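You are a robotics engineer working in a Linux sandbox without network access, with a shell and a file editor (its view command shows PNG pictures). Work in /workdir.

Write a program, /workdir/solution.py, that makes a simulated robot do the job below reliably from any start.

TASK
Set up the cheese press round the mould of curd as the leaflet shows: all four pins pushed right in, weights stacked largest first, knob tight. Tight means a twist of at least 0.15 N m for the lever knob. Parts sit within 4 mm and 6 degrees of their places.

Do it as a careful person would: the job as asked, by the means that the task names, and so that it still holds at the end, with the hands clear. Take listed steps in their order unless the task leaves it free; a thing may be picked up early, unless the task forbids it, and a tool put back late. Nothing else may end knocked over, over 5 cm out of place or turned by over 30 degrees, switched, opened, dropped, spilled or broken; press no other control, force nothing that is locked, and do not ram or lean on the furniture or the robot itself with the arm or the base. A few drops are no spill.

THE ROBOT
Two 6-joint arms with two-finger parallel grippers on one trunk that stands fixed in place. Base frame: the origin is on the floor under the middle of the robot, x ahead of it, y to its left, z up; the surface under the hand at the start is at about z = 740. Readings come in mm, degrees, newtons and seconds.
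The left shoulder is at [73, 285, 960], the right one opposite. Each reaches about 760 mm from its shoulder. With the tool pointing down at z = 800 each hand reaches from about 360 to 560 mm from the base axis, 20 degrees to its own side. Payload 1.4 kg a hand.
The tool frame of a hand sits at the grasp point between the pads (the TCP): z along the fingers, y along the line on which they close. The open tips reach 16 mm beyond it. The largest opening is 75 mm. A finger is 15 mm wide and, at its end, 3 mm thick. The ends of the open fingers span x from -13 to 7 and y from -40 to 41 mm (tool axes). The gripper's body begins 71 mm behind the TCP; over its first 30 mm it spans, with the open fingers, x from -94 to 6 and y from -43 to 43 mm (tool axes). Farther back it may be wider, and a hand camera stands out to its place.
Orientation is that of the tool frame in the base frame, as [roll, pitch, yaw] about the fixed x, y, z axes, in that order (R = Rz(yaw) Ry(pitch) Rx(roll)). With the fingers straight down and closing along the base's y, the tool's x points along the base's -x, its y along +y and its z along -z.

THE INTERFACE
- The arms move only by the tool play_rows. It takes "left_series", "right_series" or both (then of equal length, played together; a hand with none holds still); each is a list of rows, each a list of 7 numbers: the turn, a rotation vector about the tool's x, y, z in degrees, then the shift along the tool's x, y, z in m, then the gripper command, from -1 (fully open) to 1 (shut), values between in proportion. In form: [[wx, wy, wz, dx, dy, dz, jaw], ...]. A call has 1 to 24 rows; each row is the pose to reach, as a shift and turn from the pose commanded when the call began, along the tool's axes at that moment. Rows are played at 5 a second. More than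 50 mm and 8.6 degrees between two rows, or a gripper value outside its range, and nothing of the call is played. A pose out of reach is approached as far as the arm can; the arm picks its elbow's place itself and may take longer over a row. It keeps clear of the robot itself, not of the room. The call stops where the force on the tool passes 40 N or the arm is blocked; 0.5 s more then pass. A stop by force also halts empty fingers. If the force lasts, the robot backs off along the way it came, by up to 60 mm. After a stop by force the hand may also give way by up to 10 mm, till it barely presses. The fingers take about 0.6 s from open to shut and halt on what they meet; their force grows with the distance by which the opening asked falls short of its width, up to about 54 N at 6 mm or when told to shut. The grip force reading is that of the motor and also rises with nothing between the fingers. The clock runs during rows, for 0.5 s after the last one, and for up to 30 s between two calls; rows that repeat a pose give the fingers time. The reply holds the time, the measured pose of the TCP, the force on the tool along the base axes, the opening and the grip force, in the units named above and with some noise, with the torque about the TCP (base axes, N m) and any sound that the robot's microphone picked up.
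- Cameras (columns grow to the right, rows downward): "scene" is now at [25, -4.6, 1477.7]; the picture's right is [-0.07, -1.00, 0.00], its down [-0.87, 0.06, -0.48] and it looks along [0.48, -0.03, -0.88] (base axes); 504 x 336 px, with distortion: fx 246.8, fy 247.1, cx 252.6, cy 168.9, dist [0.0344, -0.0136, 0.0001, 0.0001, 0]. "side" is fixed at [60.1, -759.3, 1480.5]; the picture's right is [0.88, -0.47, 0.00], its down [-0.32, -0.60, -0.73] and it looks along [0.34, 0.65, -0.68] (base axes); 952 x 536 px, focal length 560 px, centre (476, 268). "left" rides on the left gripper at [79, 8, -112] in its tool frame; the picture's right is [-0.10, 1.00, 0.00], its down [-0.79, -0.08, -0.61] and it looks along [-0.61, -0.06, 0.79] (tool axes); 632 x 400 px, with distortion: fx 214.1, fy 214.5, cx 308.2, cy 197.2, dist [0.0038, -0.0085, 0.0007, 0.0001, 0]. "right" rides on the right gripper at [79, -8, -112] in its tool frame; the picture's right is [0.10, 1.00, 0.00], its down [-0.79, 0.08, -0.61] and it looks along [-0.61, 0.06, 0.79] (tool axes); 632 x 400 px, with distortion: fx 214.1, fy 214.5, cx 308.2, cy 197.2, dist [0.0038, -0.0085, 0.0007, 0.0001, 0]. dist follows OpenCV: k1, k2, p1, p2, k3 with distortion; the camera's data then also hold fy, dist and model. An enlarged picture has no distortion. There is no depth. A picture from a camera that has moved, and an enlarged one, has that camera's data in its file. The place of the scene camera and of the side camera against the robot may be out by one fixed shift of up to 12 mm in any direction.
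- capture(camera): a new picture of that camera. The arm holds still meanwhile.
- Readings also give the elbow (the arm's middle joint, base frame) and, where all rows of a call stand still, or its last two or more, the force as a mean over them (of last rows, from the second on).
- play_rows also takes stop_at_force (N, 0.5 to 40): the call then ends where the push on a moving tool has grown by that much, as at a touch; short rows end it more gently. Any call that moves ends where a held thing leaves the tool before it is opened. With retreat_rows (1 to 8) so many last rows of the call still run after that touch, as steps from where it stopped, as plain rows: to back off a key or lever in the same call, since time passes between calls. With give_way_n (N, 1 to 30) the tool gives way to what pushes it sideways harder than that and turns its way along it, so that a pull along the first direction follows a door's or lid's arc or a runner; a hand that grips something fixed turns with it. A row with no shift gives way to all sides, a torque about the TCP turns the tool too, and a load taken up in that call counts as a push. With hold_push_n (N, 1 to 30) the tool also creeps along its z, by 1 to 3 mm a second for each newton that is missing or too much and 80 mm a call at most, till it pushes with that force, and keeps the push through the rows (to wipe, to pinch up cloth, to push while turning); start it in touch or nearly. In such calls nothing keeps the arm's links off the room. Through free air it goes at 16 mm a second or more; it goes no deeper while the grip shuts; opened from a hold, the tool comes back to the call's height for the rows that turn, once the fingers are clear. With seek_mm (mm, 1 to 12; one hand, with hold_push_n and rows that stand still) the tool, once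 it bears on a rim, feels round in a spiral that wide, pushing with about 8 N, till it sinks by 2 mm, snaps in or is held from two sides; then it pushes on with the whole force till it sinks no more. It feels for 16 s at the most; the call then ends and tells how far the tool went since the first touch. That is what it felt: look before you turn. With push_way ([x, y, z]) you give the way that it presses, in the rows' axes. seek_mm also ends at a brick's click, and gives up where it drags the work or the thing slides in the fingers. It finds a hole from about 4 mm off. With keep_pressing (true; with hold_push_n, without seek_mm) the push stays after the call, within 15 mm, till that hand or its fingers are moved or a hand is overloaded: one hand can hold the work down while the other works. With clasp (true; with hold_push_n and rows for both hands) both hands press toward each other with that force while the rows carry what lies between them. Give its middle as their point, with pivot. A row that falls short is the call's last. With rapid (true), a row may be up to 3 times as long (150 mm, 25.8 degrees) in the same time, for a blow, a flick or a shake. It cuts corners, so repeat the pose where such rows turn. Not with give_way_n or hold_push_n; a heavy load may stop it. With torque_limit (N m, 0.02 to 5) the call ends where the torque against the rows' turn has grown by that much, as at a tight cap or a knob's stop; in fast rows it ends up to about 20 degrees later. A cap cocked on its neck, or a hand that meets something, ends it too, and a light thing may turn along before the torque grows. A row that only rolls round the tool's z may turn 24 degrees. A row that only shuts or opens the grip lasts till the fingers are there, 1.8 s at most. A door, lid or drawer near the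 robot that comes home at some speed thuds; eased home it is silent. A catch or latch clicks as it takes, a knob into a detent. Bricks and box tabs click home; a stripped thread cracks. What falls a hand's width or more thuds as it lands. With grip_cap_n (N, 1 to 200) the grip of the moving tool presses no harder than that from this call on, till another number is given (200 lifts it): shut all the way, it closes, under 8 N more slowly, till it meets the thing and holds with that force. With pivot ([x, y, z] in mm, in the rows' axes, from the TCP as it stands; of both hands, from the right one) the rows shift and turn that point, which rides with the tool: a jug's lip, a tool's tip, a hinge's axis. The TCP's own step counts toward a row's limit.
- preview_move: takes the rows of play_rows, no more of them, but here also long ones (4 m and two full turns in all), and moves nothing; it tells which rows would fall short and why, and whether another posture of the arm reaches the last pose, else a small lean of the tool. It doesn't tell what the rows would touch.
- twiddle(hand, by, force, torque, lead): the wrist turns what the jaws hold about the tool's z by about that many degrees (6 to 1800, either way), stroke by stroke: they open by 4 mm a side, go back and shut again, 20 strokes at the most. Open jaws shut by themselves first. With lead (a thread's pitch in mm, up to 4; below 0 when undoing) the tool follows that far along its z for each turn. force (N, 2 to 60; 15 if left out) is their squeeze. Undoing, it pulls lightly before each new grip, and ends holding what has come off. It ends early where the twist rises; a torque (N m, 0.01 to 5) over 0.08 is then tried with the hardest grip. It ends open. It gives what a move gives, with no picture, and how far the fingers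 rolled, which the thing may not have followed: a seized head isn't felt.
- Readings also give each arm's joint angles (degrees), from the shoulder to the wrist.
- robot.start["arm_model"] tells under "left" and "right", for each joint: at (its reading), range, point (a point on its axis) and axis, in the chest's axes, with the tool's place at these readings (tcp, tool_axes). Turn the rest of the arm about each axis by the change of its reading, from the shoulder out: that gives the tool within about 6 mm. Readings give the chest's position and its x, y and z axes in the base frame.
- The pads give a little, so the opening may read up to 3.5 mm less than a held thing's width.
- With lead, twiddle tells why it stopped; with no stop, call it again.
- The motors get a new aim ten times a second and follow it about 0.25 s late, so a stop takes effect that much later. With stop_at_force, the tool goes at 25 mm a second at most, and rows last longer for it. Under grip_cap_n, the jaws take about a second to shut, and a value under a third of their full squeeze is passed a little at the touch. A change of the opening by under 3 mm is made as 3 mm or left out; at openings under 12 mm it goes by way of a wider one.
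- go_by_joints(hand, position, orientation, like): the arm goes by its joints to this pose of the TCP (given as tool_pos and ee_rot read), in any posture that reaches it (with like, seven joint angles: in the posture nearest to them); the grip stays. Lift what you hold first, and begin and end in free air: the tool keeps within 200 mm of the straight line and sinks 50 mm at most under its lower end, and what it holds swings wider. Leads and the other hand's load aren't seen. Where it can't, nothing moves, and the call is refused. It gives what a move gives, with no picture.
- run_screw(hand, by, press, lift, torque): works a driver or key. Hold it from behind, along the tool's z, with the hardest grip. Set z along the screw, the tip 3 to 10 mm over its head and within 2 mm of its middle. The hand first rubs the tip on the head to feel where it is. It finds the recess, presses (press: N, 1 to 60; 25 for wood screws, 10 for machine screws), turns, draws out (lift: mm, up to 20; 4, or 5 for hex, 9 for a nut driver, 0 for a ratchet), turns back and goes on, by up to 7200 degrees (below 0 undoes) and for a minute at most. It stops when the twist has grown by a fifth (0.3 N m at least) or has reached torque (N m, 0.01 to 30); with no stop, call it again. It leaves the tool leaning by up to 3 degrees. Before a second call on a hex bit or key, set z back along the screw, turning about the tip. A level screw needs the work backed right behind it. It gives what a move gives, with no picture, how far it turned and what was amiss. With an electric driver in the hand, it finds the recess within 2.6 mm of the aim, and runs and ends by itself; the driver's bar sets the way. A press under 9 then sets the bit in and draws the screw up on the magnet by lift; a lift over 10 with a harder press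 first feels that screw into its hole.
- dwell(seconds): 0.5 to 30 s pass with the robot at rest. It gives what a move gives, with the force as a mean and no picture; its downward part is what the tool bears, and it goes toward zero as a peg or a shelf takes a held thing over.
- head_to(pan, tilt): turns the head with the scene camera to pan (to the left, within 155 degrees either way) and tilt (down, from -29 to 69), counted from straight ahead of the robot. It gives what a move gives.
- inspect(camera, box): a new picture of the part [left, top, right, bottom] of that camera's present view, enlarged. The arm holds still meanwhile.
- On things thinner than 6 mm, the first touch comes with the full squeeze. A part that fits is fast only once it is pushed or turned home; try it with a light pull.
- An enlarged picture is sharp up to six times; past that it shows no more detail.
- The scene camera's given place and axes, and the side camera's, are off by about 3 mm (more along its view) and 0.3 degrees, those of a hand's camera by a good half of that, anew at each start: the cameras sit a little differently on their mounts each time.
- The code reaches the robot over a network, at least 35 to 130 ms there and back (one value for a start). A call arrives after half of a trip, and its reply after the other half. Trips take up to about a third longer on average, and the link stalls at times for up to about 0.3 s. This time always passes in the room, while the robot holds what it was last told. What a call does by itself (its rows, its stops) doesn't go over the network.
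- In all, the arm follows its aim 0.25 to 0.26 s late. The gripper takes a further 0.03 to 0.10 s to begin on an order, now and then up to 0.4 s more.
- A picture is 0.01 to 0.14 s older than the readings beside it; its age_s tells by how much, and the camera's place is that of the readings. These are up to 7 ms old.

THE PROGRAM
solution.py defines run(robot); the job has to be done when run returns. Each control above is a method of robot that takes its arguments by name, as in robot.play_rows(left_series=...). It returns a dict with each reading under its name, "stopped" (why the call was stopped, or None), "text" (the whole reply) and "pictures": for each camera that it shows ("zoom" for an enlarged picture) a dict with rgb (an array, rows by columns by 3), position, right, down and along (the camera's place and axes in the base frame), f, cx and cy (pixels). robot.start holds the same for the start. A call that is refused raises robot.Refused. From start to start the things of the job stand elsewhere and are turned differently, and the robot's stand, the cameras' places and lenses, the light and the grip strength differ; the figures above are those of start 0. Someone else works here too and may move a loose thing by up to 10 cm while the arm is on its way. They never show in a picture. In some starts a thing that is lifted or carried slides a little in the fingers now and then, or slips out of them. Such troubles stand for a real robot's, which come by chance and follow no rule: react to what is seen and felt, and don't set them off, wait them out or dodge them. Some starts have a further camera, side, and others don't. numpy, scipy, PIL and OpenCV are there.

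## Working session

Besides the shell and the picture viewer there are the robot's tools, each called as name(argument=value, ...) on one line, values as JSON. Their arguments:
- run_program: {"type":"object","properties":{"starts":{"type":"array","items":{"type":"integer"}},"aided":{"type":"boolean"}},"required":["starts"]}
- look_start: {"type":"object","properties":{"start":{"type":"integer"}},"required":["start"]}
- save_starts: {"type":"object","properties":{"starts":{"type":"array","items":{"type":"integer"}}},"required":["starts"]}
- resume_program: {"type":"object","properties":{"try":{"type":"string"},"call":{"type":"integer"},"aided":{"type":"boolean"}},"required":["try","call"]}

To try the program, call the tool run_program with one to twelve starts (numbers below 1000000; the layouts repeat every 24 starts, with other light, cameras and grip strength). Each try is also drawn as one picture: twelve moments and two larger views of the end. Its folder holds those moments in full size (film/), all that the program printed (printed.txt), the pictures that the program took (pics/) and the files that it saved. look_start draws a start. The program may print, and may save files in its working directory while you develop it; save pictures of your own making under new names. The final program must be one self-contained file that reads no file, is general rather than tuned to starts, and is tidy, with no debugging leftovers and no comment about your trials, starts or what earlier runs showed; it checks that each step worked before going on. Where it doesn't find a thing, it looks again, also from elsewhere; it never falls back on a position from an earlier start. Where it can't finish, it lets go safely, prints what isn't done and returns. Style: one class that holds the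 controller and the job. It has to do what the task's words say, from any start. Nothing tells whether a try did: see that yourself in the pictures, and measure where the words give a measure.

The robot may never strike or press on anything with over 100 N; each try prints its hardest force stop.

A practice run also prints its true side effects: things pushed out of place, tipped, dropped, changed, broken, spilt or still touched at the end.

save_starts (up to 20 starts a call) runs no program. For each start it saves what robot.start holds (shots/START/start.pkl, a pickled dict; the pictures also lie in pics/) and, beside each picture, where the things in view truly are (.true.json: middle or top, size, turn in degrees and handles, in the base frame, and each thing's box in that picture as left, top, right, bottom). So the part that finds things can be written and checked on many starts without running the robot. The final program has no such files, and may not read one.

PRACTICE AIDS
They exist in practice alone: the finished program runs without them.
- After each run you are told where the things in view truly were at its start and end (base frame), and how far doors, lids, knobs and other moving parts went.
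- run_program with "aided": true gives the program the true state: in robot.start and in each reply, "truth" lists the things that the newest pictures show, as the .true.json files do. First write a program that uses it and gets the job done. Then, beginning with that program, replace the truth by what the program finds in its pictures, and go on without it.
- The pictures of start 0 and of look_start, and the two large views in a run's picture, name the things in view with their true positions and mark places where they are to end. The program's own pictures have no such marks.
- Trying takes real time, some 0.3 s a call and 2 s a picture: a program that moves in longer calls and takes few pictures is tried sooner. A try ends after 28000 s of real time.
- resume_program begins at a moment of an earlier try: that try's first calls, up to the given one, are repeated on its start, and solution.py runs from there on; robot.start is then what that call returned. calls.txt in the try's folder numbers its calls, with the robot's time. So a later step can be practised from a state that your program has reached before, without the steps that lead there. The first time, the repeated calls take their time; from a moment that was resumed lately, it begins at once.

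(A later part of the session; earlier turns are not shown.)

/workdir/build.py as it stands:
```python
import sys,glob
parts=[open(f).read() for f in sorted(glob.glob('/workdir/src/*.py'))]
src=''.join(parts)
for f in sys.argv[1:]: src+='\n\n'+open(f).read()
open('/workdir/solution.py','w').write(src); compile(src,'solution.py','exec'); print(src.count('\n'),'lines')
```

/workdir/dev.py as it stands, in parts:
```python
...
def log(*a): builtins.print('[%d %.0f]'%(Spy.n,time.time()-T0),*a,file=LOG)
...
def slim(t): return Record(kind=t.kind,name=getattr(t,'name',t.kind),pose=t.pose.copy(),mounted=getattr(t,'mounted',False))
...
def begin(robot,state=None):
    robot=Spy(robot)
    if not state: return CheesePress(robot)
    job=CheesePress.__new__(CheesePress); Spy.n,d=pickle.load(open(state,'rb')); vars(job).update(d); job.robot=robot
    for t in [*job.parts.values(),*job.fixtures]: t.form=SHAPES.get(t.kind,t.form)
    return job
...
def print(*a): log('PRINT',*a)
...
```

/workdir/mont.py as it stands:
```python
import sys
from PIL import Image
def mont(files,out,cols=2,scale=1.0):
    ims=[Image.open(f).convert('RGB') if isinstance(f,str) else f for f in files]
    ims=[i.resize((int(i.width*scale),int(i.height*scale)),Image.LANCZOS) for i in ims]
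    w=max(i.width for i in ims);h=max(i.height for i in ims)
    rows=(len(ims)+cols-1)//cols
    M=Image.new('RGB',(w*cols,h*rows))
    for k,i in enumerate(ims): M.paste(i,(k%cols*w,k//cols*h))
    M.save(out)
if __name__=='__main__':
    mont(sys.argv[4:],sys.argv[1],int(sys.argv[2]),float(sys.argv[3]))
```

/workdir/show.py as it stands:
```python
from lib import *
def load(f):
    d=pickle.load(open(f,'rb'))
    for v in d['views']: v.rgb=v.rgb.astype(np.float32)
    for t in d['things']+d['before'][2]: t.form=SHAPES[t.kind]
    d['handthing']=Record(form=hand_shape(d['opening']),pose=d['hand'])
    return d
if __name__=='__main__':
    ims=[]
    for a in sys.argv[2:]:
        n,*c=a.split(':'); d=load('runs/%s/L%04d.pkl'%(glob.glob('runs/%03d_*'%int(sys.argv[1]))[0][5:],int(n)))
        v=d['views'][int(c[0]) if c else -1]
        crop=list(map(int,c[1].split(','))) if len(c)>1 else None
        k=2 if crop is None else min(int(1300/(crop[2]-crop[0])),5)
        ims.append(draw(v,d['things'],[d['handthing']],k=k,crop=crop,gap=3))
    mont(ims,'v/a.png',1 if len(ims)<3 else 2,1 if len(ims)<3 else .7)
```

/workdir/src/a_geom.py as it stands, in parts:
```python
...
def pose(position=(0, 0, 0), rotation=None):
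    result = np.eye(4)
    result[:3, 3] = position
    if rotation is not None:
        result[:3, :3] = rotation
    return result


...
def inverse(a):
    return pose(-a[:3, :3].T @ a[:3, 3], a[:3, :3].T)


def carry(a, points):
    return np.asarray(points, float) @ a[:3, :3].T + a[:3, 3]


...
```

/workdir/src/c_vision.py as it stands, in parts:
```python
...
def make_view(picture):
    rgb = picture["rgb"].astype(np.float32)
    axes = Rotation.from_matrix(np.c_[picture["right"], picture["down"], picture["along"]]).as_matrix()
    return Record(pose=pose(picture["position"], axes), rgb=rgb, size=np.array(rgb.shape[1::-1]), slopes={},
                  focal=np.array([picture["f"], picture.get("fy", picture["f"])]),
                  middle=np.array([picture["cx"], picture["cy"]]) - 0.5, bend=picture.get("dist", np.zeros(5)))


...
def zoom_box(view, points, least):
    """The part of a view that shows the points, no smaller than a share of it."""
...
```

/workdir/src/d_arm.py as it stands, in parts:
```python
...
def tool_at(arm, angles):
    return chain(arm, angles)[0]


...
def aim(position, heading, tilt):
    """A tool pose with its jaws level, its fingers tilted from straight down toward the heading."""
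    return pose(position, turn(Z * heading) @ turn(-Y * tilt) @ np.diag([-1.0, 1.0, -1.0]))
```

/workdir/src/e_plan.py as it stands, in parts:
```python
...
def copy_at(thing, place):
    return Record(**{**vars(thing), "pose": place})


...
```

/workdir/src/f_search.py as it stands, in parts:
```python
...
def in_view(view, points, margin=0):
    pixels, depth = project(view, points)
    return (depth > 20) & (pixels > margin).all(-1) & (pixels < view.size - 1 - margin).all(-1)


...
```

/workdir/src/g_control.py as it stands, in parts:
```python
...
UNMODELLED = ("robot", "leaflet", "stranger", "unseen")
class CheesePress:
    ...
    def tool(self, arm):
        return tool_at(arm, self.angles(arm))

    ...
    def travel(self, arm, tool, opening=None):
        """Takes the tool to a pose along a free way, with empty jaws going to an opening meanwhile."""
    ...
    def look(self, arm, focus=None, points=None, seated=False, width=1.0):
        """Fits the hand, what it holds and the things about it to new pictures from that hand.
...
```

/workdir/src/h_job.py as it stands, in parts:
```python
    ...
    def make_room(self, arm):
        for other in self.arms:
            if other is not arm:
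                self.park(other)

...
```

View /workdir/v/a.png

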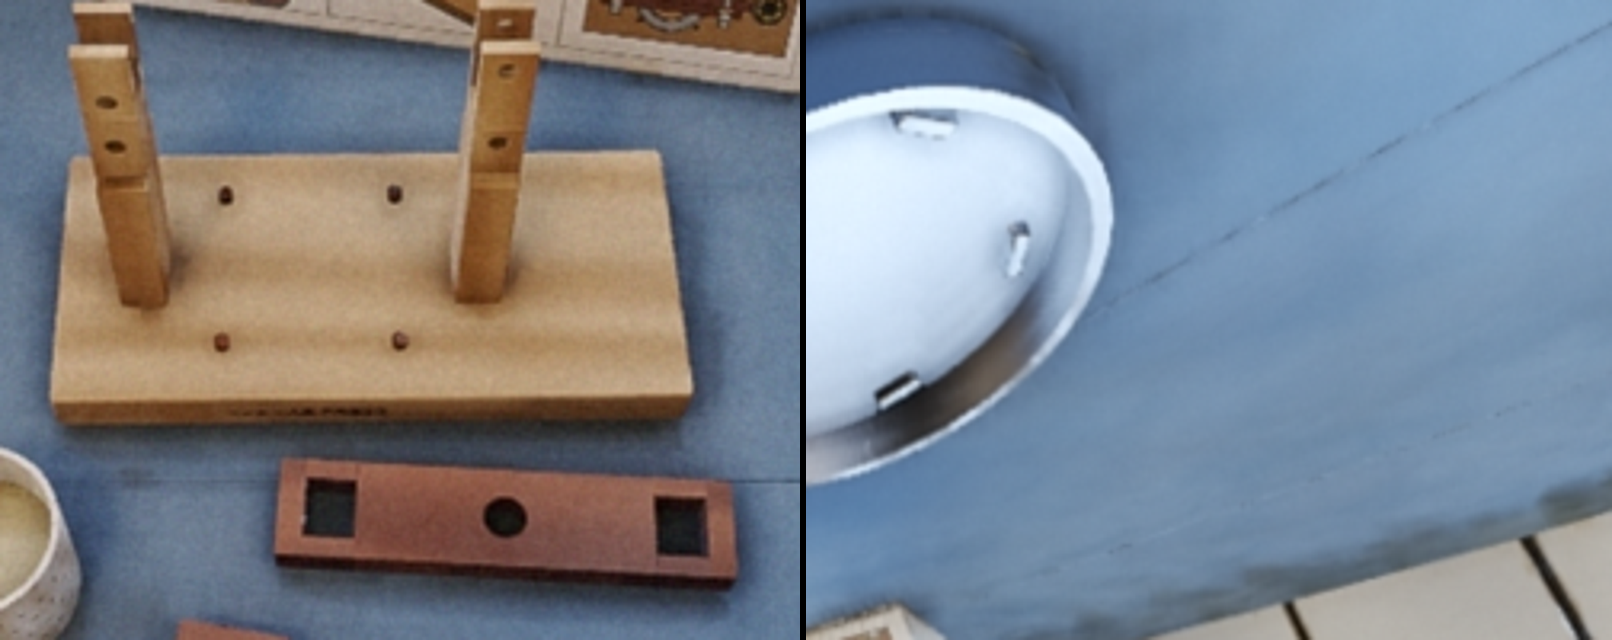

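```bash
cd /workdir && cat dims.py; python - <<'E'
import pickle
from lib import *
for n in (60,111,144):
    d=pickle.load(open('runs/018_start0/L%04d.pkl'%n,'rb'))
    print(n,[t for t in (d['truth'] or []) if t['name'] in('whey pan','cheese mould','follower disc')])
E
OMP_NUM_THREADS=1 python show.py 18 21:0:100,0,632,300 146:0:100,0,632,300
```

```text
from lib import *
D=dict(base=26,pa=-116,pb=56,pw=24,pd=40,sh=136,tw=24,td=30,slot=18,fa=180,fb=168,top=220,h1=158,ha=190,hb=208,hr=4.6,peg=45,pegr=4,pegh=9,
 panr=58,pant=3,panh=20,panf=3,mr=42,mt=3,mh=70,curd=42,fr=38,fh=10,br=18,bi=11,bh=42,
 gm=86,gmw=26,gmd=32,gr=11,
 lb0=-157.5,lb1=-105,lbw=30,lbh=36,lw=16,lh=20,lc0=-77,lc1=-70,lcw=26,lch=22,lhx=-91,lhz=10,ls=141.5,lsr=16,lsh=20,sr=5,sh2=68,tr=4,
 hl=14,hd=8,sd=4,wi=6,kr=13.5,kl=4.5,kc=12.5,kz=15,khub=9,rk0=-20,rk1=30,rkw=84,rkh=5,rb=2,rp=2,rf=1.5,rlb=2,rl=1,rt=3,rh=1,rpl=2)
def forms(D):
    d=Record(**D);F={}
    P=[block(320,150,(0,d.base),'wood',d.rb)];C=[];R=[]
    for u,f,h in((d.pa,d.fa,d.ha),(d.pb,d.fb,d.hb)):
        P+=[block((u-d.pw/2,u+d.pw/2),d.pd,(d.base,d.sh),'wood',d.rp),block((u-d.tw/2,u+d.tw/2),d.td,(d.sh,f),'wood')]
        P+=[block((u-d.tw/2,u+d.tw/2),(s*d.slot/2,s*d.td/2),(f,d.top),'wood') for s in(-1,1)]
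        for z in (d.h1,h):
            C.append(rod(d.hr,(-30,30),at=(u,0,z),axis=Y)); R.append(rod(d.hr,(-d.td/2,d.td/2),at=(u,0,z),axis=Y))
        R.append(rod(d.hr,(-d.slot/2,d.slot/2),at=(u,0,h),axis=Y))
    c=(d.pa+d.pb)/2
    P+=[rod(d.pegr,(d.base,d.base+d.pegh),'brown',at=(c+i*d.peg,j*d.peg,0),rounded=(0,2)) for i in(-1,1) for j in(-1,1)]
    F['frame']=shape(P,C,R,spacing=2)
    F['pan']=shape([rod(d.panr,(0,d.panh),'steel')],[rod(d.panr-d.pant,(d.panf,40))],[rod(d.panr-d.pant,(d.panf,d.panh))])
    F['mould']=shape([rod(d.mr,(0,d.mh),'white')],[rod(d.mr-d.mt,(d.curd,99))],[rod(d.mr-d.mt,(-50,d.mh))])
    F['follower']=shape([rod(d.fr,(0,d.fh),'wood',rounded=(d.rf,d.rf)),rod(d.br,(d.fh,d.bh),'wood')],[rod(d.bi,(d.fh,99))],[rod(d.bi,(-9,d.bh))])
    m=[(s*d.gm-d.gmw/2,s*d.gm+d.gmw/2) for s in(-1,1)]
    F['bar']=shape([block(220,50,(0,18),'brown')],[rod(d.gr,(-9,30))]+[block(x,d.gmd,(-9,30)) for x in m],[rod(d.gr,(0,18))]+[block(x,d.gmd,(0,18)) for x in m])
    F['plunger']=shape([rod(10,(0,74),'wood',rounded=(d.rpl,d.rpl))])
    F['lever']=shape([block((d.lb0,d.lb1),d.lbw,(0,d.lbh),'brown',d.rlb),block((d.lb1,d.ls),d.lw,(0,d.lh),'brown',d.rl),block((d.lc0,d.lc1),d.lcw,(0,d.lch),'brown',d.rl),rod(d.lsr,(0,d.lsh),'brown',at=(d.ls,0,0)),rod(d.sr,(d.lsh,d.sh2),'steel',at=(d.ls,0,0)),rod(d.tr,(d.sh2,82),'steel',at=(d.ls,0,0))],[rod(d.hr,(-20,20),at=(d.lhx,0,d.lhz),axis=Y)],[rod(d.hr,(-d.lw/2,d.lw/2),at=(d.lhx,0,d.lhz),axis=Y)])
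    F['pin']=shape([rod(d.hd,(-35,-35+d.hl),'steel',axis=X,rounded=(d.rh,d.rh)),rod(d.sd,(-35+d.hl,35),'steel',axis=X,rounded=(0,d.rt))],spacing=1)
    for n,r in(('black',28),('red',25),('green',22),('yellow',19)): F[n]=shape([rod(r,(0,12),n)],[rod(d.wi,(-9,20))],[rod(d.wi,(0,12))],spacing=1)
    F['knob']=shape([rod(d.khub,(0,d.kz)),rod(d.kr,(d.kz,29),rounded=(1,1))]+[rod(d.kl,(d.kz,29),rounded=(1,1),at=turn(Z*a)@X*d.kc) for a in range(0,360,60)],spacing=1)
    F['rack']=shape([block((d.rk0,d.rk1),2*d.rkw,(0,d.rkh),'wood')])
    return F
NAMES={'press frame':'frame','whey pan':'pan','cheese mould':'mould','follower disc':'follower','guide bar':'bar','plunger rod':'plunger','press lever':'lever','steel pin':'pin','black weight':'black','red weight':'red','green weight':'green','yellow weight':'yellow','lever knob':'knob'}
def things(T,F):
    out=[]
    for t in T:
        n=NAMES[t['name']];c=np.array(t['centre'])
        out.append(Record(name=n,form=F[n],pose=upright(c,t['yaw']+90) if n=='pin' else upright([c[0],c[1],740],t['yaw'])))
    pins=[t for t in out if t.name=='pin']
    if len(pins)==4: out.append(Record(name='rack',form=F['rack'],pose=pose(np.mean([p.pose[:3,3] for p in pins],0)*[1,1,0]+Z*740,pins[0].pose[:3,:3])))
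    return out
60 [{'name': 'whey pan', 'centre': [472.0, 13.0, 780.0], 'size': [116.0, 116.0, 20.0], 'yaw': -150.0, 'tilt': 0, 'foot_top_z': [770.0, 790.0]}, {'name': 'cheese mould', 'centre': [308.0, 165.0, 775.0], 'size': [84.0, 84.0, 70.0], 'yaw': 63.0, 'tilt': 0, 'foot_top_z': [740.0, 810.0]}, {'name': 'follower disc', 'centre': [348.0, 341.0, 761.0], 'size': [76.0, 76.0, 42.0], 'yaw': 83.0, 'tilt': 0, 'foot_top_z': [740.0, 782.0]}]
111 [{'name': 'whey pan', 'centre': [472.0, 13.0, 780.0], 'size': [116.0, 116.0, 20.0], 'yaw': -150.0, 'tilt': 0, 'foot_top_z': [770.0, 790.0]}, {'name': 'cheese mould', 'centre': [472.0, 13.0, 809.0], 'size': [84.0, 84.0, 70.0], 'yaw': 48.0, 'tilt': 0, 'foot_top_z': [774.0, 844.0]}, {'name': 'follower disc', 'centre': [348.0, 341.0, 761.0], 'size': [76.0, 76.0, 42.0], 'yaw': 83.0, 'tilt': 0, 'foot_top_z': [740.0, 782.0]}]
144 [{'name': 'whey pan', 'centre': [472.0, 13.0, 780.0], 'size': [116.0, 116.0, 20.0], 'yaw': -150.0, 'tilt': 0, 'foot_top_z': [770.0, 790.0]}, {'name': 'cheese mould', 'centre': [472.0, 13.0, 809.0], 'size': [84.0, 84.0, 70.0], 'yaw': 48.0, 'tilt': 0, 'foot_top_z': [774.0, 844.0]}, {'name': 'follower disc', 'centre': [471.0, 13.0, 835.0], 'size': [76.0, 76.0, 42.0], 'yaw': 143.0, 'tilt': 0, 'foot_top_z': [814.0, 856.0]}]
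```

View /workdir/v/a.png

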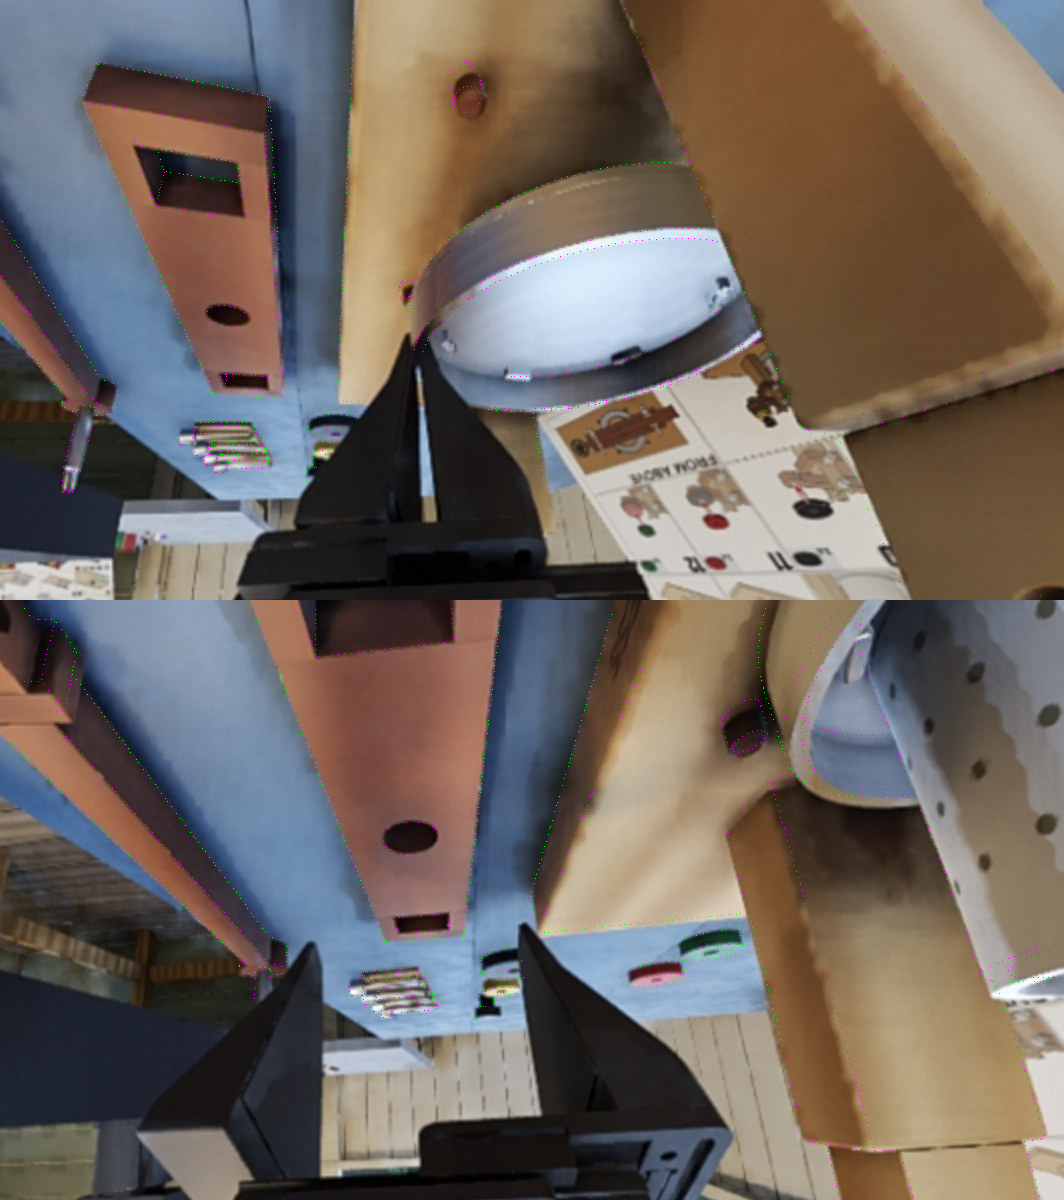

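```bash
cd /workdir && grep -l "dims" t*.py; for r in 006 007 008 009_start21 009_start3 010 011 012_start1; do d=$(ls -d runs/${r}* | head -1); echo $d $(ls $d | tr '\n' ' ') $(ls $d/pics | grep -c png); done; cat $(grep -l "dims" t*.py | tail -1)
```

```text
t1.py
t15.py
t2.py
runs/006_start0 calls.txt film film.png pics printed.txt solution.py 5
runs/007_start0 calls.txt film film.png log.pkl pics printed.txt solution.py 4
runs/008_start0 calls.txt film film.png out.pkl pics printed.txt solution.py 28
runs/009_start21 calls.txt film film.png out.pkl pics printed.txt solution.py 52
runs/009_start3 calls.txt film film.png out.pkl pics printed.txt solution.py 52
runs/010_start21 calls.txt film film.png log.pkl pics printed.txt solution.py 39
runs/011_start6 pics 4
runs/012_start1 calls.txt film film.png pics printed.txt solution.py 5
from dims import *
from scipy.spatial import cKDTree
S=pickle.load(open('S.pkl','rb'))
keys=[k for k in D if k not in('top','lb0','panr','mr','mh','fr','bh','panh')]
for rnd,width in enumerate((6,5,3,3)):
    F=forms(D); Fd={k:forms({**D,k:D[k]+.1}) for k in keys}
    aff={k:[n for n in F if any(len(a.corners)!=len(b.corners) or np.abs(a.corners-b.corners).max()>1e-6 or a.rounded!=b.rounded for a,b in zip(F[n].pieces+F[n].cuts,Fd[k][n].pieces+Fd[k][n].cuts))] for k in keys}
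    H=np.eye(len(keys))/4;g=np.zeros(len(keys))
    for T,V in S:
        for t in T:t.form=F[t.name]
        vs=list(V.values())
        fr=[freedom(vs,vs[0].pose[:3,3],.2,3)]+[freedom([t],t.pose[:3,3],(0,0,.5),(.5,.5,0)) for t in T]
        fit(vs,T,fr,widths=(4,))
        A=[];b=[];W=[]
        for v in vs:
            e=visible_edges(v,T,())
            J=np.einsum('na,nai->ni',e.normal,pixel_rates(v,T,e,fr)); Jd=np.zeros((len(J),len(keys)))
            for i,t in enumerate(T):
                m=np.flatnonzero(e.owner==i)
                if not len(m):continue
                eye=carry(inverse(t.pose),v.pose[:3,3])
                for j,k in enumerate(keys):
                    if t.name in aff[k]:
                        _,P,Tg=outline(Fd[k][t.name],eye)
                        dd,ii=cKDTree(np.c_[P,5*np.abs(Tg)]).query(np.c_[e.own[m],5*np.abs(e.tangent[m])])
                        dv=P[ii]-e.own[m]; dv-=e.tangent[m]*(dv*e.tangent[m]).sum(1,keepdims=True); dv[np.linalg.norm(dv,axis=1)>.2]=0
                        Jd[m,j]=((project(v,carry(t.pose,e.own[m]+dv))[0]-e.pixel[m])*e.normal[m]).sum(1)/.1
            pl,w=edge_peaks(v,e,width); sh=w*np.exp(-.5*(pl/(width/2.5))**2); sh/=sh.sum(1,keepdims=True)+.15
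            A.append(np.c_[Jd,J]);W.append(sh.sum(1));b.append((sh*pl).sum(1))
        A=np.vstack(A);W=np.concatenate(W);b=np.concatenate(b);n=len(keys)
        HH=A.T@(A*W[:,None]);gg=A.T@b; HH[n:,n:]+=np.eye(len(HH)-n)
        K=np.linalg.solve(HH[n:,n:],HH[n:,:n]).T
        H+=HH[:n,:n]-K@HH[n:,:n]; g+=gg[:n]-K@gg[n:]
    x=np.linalg.solve(H,g)
    for k,dx in zip(keys,x):D[k]=round(D[k]+dx,2)
    print(rnd,np.abs(x).max())
print(', '.join('%s=%g'%kv for kv in D.items()))
pickle.dump((S,D),open('S2.pkl','wb'))
```

```bash
cd /workdir && cat > d4.py <<'E'
def run(robot):
    job=begin(robot,'/workdir/runs/014_start0/S0008_pan.pkl'); L,R=job.arms; out=[]; P=job.parts
    def shoot(arm,tool,spots,least=.25):
        try: job.make_room(arm); job.travel(arm,tool)
        except Trouble as t: log('skip',tool[:3,3],t); return
        views,hand=job.look(arm); cam=copy_at(arm.lens,job.tool(arm)@arm.lens.pose)
        for name,p in spots:
            w=carry(P[name].pose,p)
            if not in_view(cam,w[None],30)[0]: continue
            box=zoom_box(cam,w[None],least)
            v=make_view(job.robot.inspect(camera=arm.name,box=box)["pictures"]["zoom"]); v.pose=job.tool(arm)@pose(arm.lens_shift)@inverse(tool_at(arm,arm.motor))@v.pose; views.append(v)
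        out.append(dict(views=[Record(**{**vars(v),'rgb':v.rgb.astype(np.uint8),'slopes':{}}) for v in views],hand=hand.pose,opening=arm.opening,things=[slim(t) for t in job.things if t.kind not in UNMODELLED]))
        pickle.dump(out,open('out.pkl','wb'))
    try:
        def post(x): return [('frame',(x,-15,z)) for z in(200,145,35)]
        shoot(L,aim((405,190,830),10,20),[('pan',(0,0,10))],.4)
        job.look(L,P['pan'])
        shoot(L,aim((385,98,880),0,25),post(-115)+[('frame',(-160,-75,20))])
        shoot(L,aim((385,98,840),0,35),post(-115))
        shoot(L,aim((385,-72,880),0,25),post(55))
        shoot(L,aim((400,10,940),0,5),post(55)+post(-115))
        shoot(L,aim((440,190,930),-70,20),post(-115)+post(55))
        shoot(L,aim((350,200,830),-70,15),[('mould',(0,0,50)),('frame',(-160,-75,20)),('lever',(-110,0,15))],.35)
        shoot(L,aim((330,300,830),50,0),[('follower',(0,0,25)),('plunger',(0,0,40))],.3)
        shoot(L,aim((400,390,800),-100,15),[('follower',(0,0,25)),('mould',(0,0,50))],.3)
        lv=[('lever',(-110,0,15)),('lever',(-80,0,15)),('lever',(141,0,20)),('lever',(141,0,65)),('bar',(-85,0,10)),('bar',(85,0,10)),('bar',(0,0,10))]
        shoot(L,aim((300,80,810),-90,10),lv)
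        shoot(R,aim((440,-190,930),70,20),post(-115)+post(55))
        shoot(R,aim((420,-230,810),60,20),[('frame',(160,-75,20)),('frame',(55,-20,35))])
        shoot(R,aim((270,-60,830),100,10),lv)
        shoot(R,aim((290,-250,840),100,25),lv)
        shoot(R,aim((320,-240,830),150,10),lv)
        sm=[('pin0',(0,0,0)),('pin2',(0,0,0)),('black',(0,0,6)),('yellow',(0,0,6)),('knob',(0,0,15))]
        shoot(R,aim((290,-370,800),-90,10),sm)
        shoot(R,aim((370,-420,800),0,10),sm)
        shoot(R,aim((400,-400,790),-90,35),sm)
        shoot(R,aim((520,-340,800),0,10),[('green',(0,0,6)),('red',(0,0,6))])
    except Exception: log(traceback.format_exc())
E
python build.py dev.py d4.py
```

```text
1773 lines
```

resume_program(try="014_start0", call=8, aided=true)

```text
start 0: the program ran to its end; ended at 113 s after 112 calls; force stops 0; side effects: none; picture: runs/021_start0/film.png
truly, at the start (base frame, mm): press frame middle [471.0, -17.0, 850.0], turned -89.0 degrees; whey pan middle [515.0, 291.0, 750.0], turned -121.0 degrees; cheese mould middle [308.0, 165.0, 775.0], turned 63.0 degrees; follower disc middle [348.0, 341.0, 761.0], turned 83.0 degrees; guide bar middle [337.0, -82.0, 749.0], turned -93.0 degrees; plunger rod middle [274.0, 372.0, 777.0], turned -44.0 degrees; press lever middle [236.0, -82.0, 781.0], turned -100.0 degrees; steel pin middle [281.0, -327.0, 749.0], turned -88.0 degrees; steel pin middle [283.0, -369.0, 749.0], turned -88.0 degrees; steel pin middle [285.0, -410.0, 749.0], turned -88.0 degrees; steel pin middle [286.0, -452.0, 749.0], turned -88.0 degrees; black weight middle [399.0, -308.0, 746.0], turned -76.0 degrees; red weight middle [552.0, -390.0, 746.0], turned -73.0 degrees; green weight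 middle [561.0, -304.0, 746.0], turned -122.0 degrees; yellow weight middle [394.0, -385.0, 746.0], turned -98.0 degrees; lever knob middle [381.0, -446.0, 754.0], turned -92.0 degrees
truly, at the end (base frame, mm): press frame middle [471.0, -17.0, 850.0], turned -89.0 degrees; whey pan middle [515.0, 291.0, 750.0], turned -121.0 degrees; cheese mould middle [308.0, 165.0, 775.0], turned 63.0 degrees; follower disc middle [302.0, 281.0, 761.0], turned 85.0 degrees; guide bar middle [337.0, -82.0, 749.0], turned -93.0 degrees; plunger rod middle [274.0, 372.0, 777.0], turned -44.0 degrees; press lever middle [236.0, -82.0, 781.0], turned -100.0 degrees; steel pin middle [281.0, -327.0, 749.0], turned -88.0 degrees; steel pin middle [283.0, -369.0, 749.0], turned -88.0 degrees; steel pin middle [285.0, -410.0, 749.0], turned -88.0 degrees; steel pin middle [286.0, -452.0, 749.0], turned -88.0 degrees; black weight middle [399.0, -308.0, 746.0], turned -76.0 degrees; red weight middle [552.0, -390.0, 746.0], turned -73.0 degrees; green weight middle [561.0, -304.0, 746.0], turned -122.0 degrees; yellow weight middle [394.0, -385.0, 746.0], turned -98.0 degrees; lever knob middle [381.0, -446.0, 754.0], turned -92.0 degrees
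```

```bash
cd /workdir; grep -v travel runs/021_start0/log.txt | cut -c1-200; python - <<'E'
from lib import *
O=pickle.load(open('runs/021_start0/out.pkl','rb'))
print([len(o['views']) for o in O])
ims=[Image.fromarray(v.rgb) for o in O[1:6] for v in o['views'][1:]][:16]
mont(ims,'v/a.png',4,.75)
E
```

```text
[10 8] look l hand [-9.4  4.6 -4.6] [ 2.4  3.7 -4.4] fram:550/0.68 bar:122/0.89 pan:175/0.57 moul:229/0.57 foll:259/0.02
[12 12] look l hand [ 0.   0.1 -0. ] [ 0. -0. -0.] focus [0.3 0.2 0. ] [ 0.  0. -0.] fram:552/0.68 bar:118/0.90 pan:174/0.59 moul:228/0.58 foll:259/0.02
[14 18] look l hand [ 1.8 -0.6 -0.7] [ 0.  -0.1 -0.4] fram:898/0.66 bar:202/0.87 pan:255/0.59 moul:113/0.69 foll:70/0.00
[20 26] look l hand [ 0.3  0.7 -2.2] [ 0.6  0.4 -0.1] fram:889/0.71 bar:239/0.79 pan:277/0.52 moul:213/0.66
[25 34] look l hand [ 0.9  0.3 -0.9] [-0.1 -0.1 -0.1] fram:981/0.64 bar:175/0.88 pan:250/0.60 blac:109/0.91
[30 42] look l hand [-0.6  0.3  0.3] [-0.2 -0.1  0.2] fram:514/0.79 bar:322/0.81 pan:230/0.60 moul:102/0.67 foll:134/0.02 blac:79/0.89
[38 55] look l hand [-0.6 -1.2  2.3] [-0.2 -0.4  0. ] fram:448/0.62 leve:172/0.74 bar:121/0.78 pan:113/0.39 moul:278/0.54
[46 66] look l hand [-0.8  0.6  0.5] [-0.1 -0.2 -0. ] fram:207/0.70 pan:334/0.66 moul:257/0.55
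[51 78] look l hand [-1.  -3.8  1.9] [-0.4 -0.  -0.2] fram:214/0.72 pan:103/0.51 moul:161/0.55 foll:172/0.03 plun:73/0.83
[56 90] look l hand [ 2.6 -2.7  2.8] [-0.  -0.4 -0.2] pan:197/0.71 foll:125/0.08 plun:83/0.62
[60 100] look l hand [ 0.6  3.3 -2.1] [0.5 0.5 0.2] fram:614/0.62 leve:97/0.81 bar:135/0.80 moul:291/0.49
[72 128] look r hand [-11.5   2.7   3.2] [ 0.5 -3.1 -1.9] fram:522/0.65 leve:262/0.85 bar:302/0.64 moul:76/0.51
[80 139] look r hand [-2.3 -2.3 -0.9] [-0.   0.5 -0.1] fram:195/0.72 leve:278/0.86 bar:294/0.70 gree:124/0.81
[84 146] look r hand [-4.1  2.1 -1.6] [-0.4  0.1  0.1] fram:569/0.64 leve:325/0.86 bar:241/0.68 pan:62/0.35
[90 156] look r hand [ 1.4 -1.5  3.1] [ 0.3 -0.4 -0.2] fram:553/0.72 leve:267/0.75 bar:159/0.73
[97 162] skip [ 320. -240.  830.] the right arm can't reach
[100 179] look r hand [-4.   1.9 -0.4] [ 0.6 -0.5 -0. ] blac:180/0.74 red:98/0.86 yell:76/0.96 pin1:63/0.46 pin2:83/0.69 pin3:104/0.60 full:165/0.79
[107 191] look r hand [1.  0.9 2.2] [-0.  -0.3 -0.1] fram:247/0.80 blac:109/0.87 yell:81/0.94 knob:82/0.81 full:104/0.94
[112 201] look r hand [ 1.1  1.2 -0.3] [ 0.4 -0.6  0. ] blac:65/0.94 red:124/0.97 yell:100/0.95 knob:74/0.77 pin0:80/0.49 pin1:104/0.54 pin2:141/0.49 full:169/0.74
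[118 210] look r hand [1.5 0.9 2.4] [ 0.  -0.3  0. ] fram:163/0.74 red:93/0.96 gree:80/0.86
[2, 5, 4, 4, 7, 7, 4, 3, 3, 8, 7, 3, 5, 8, 6, 4, 5, 3]
```

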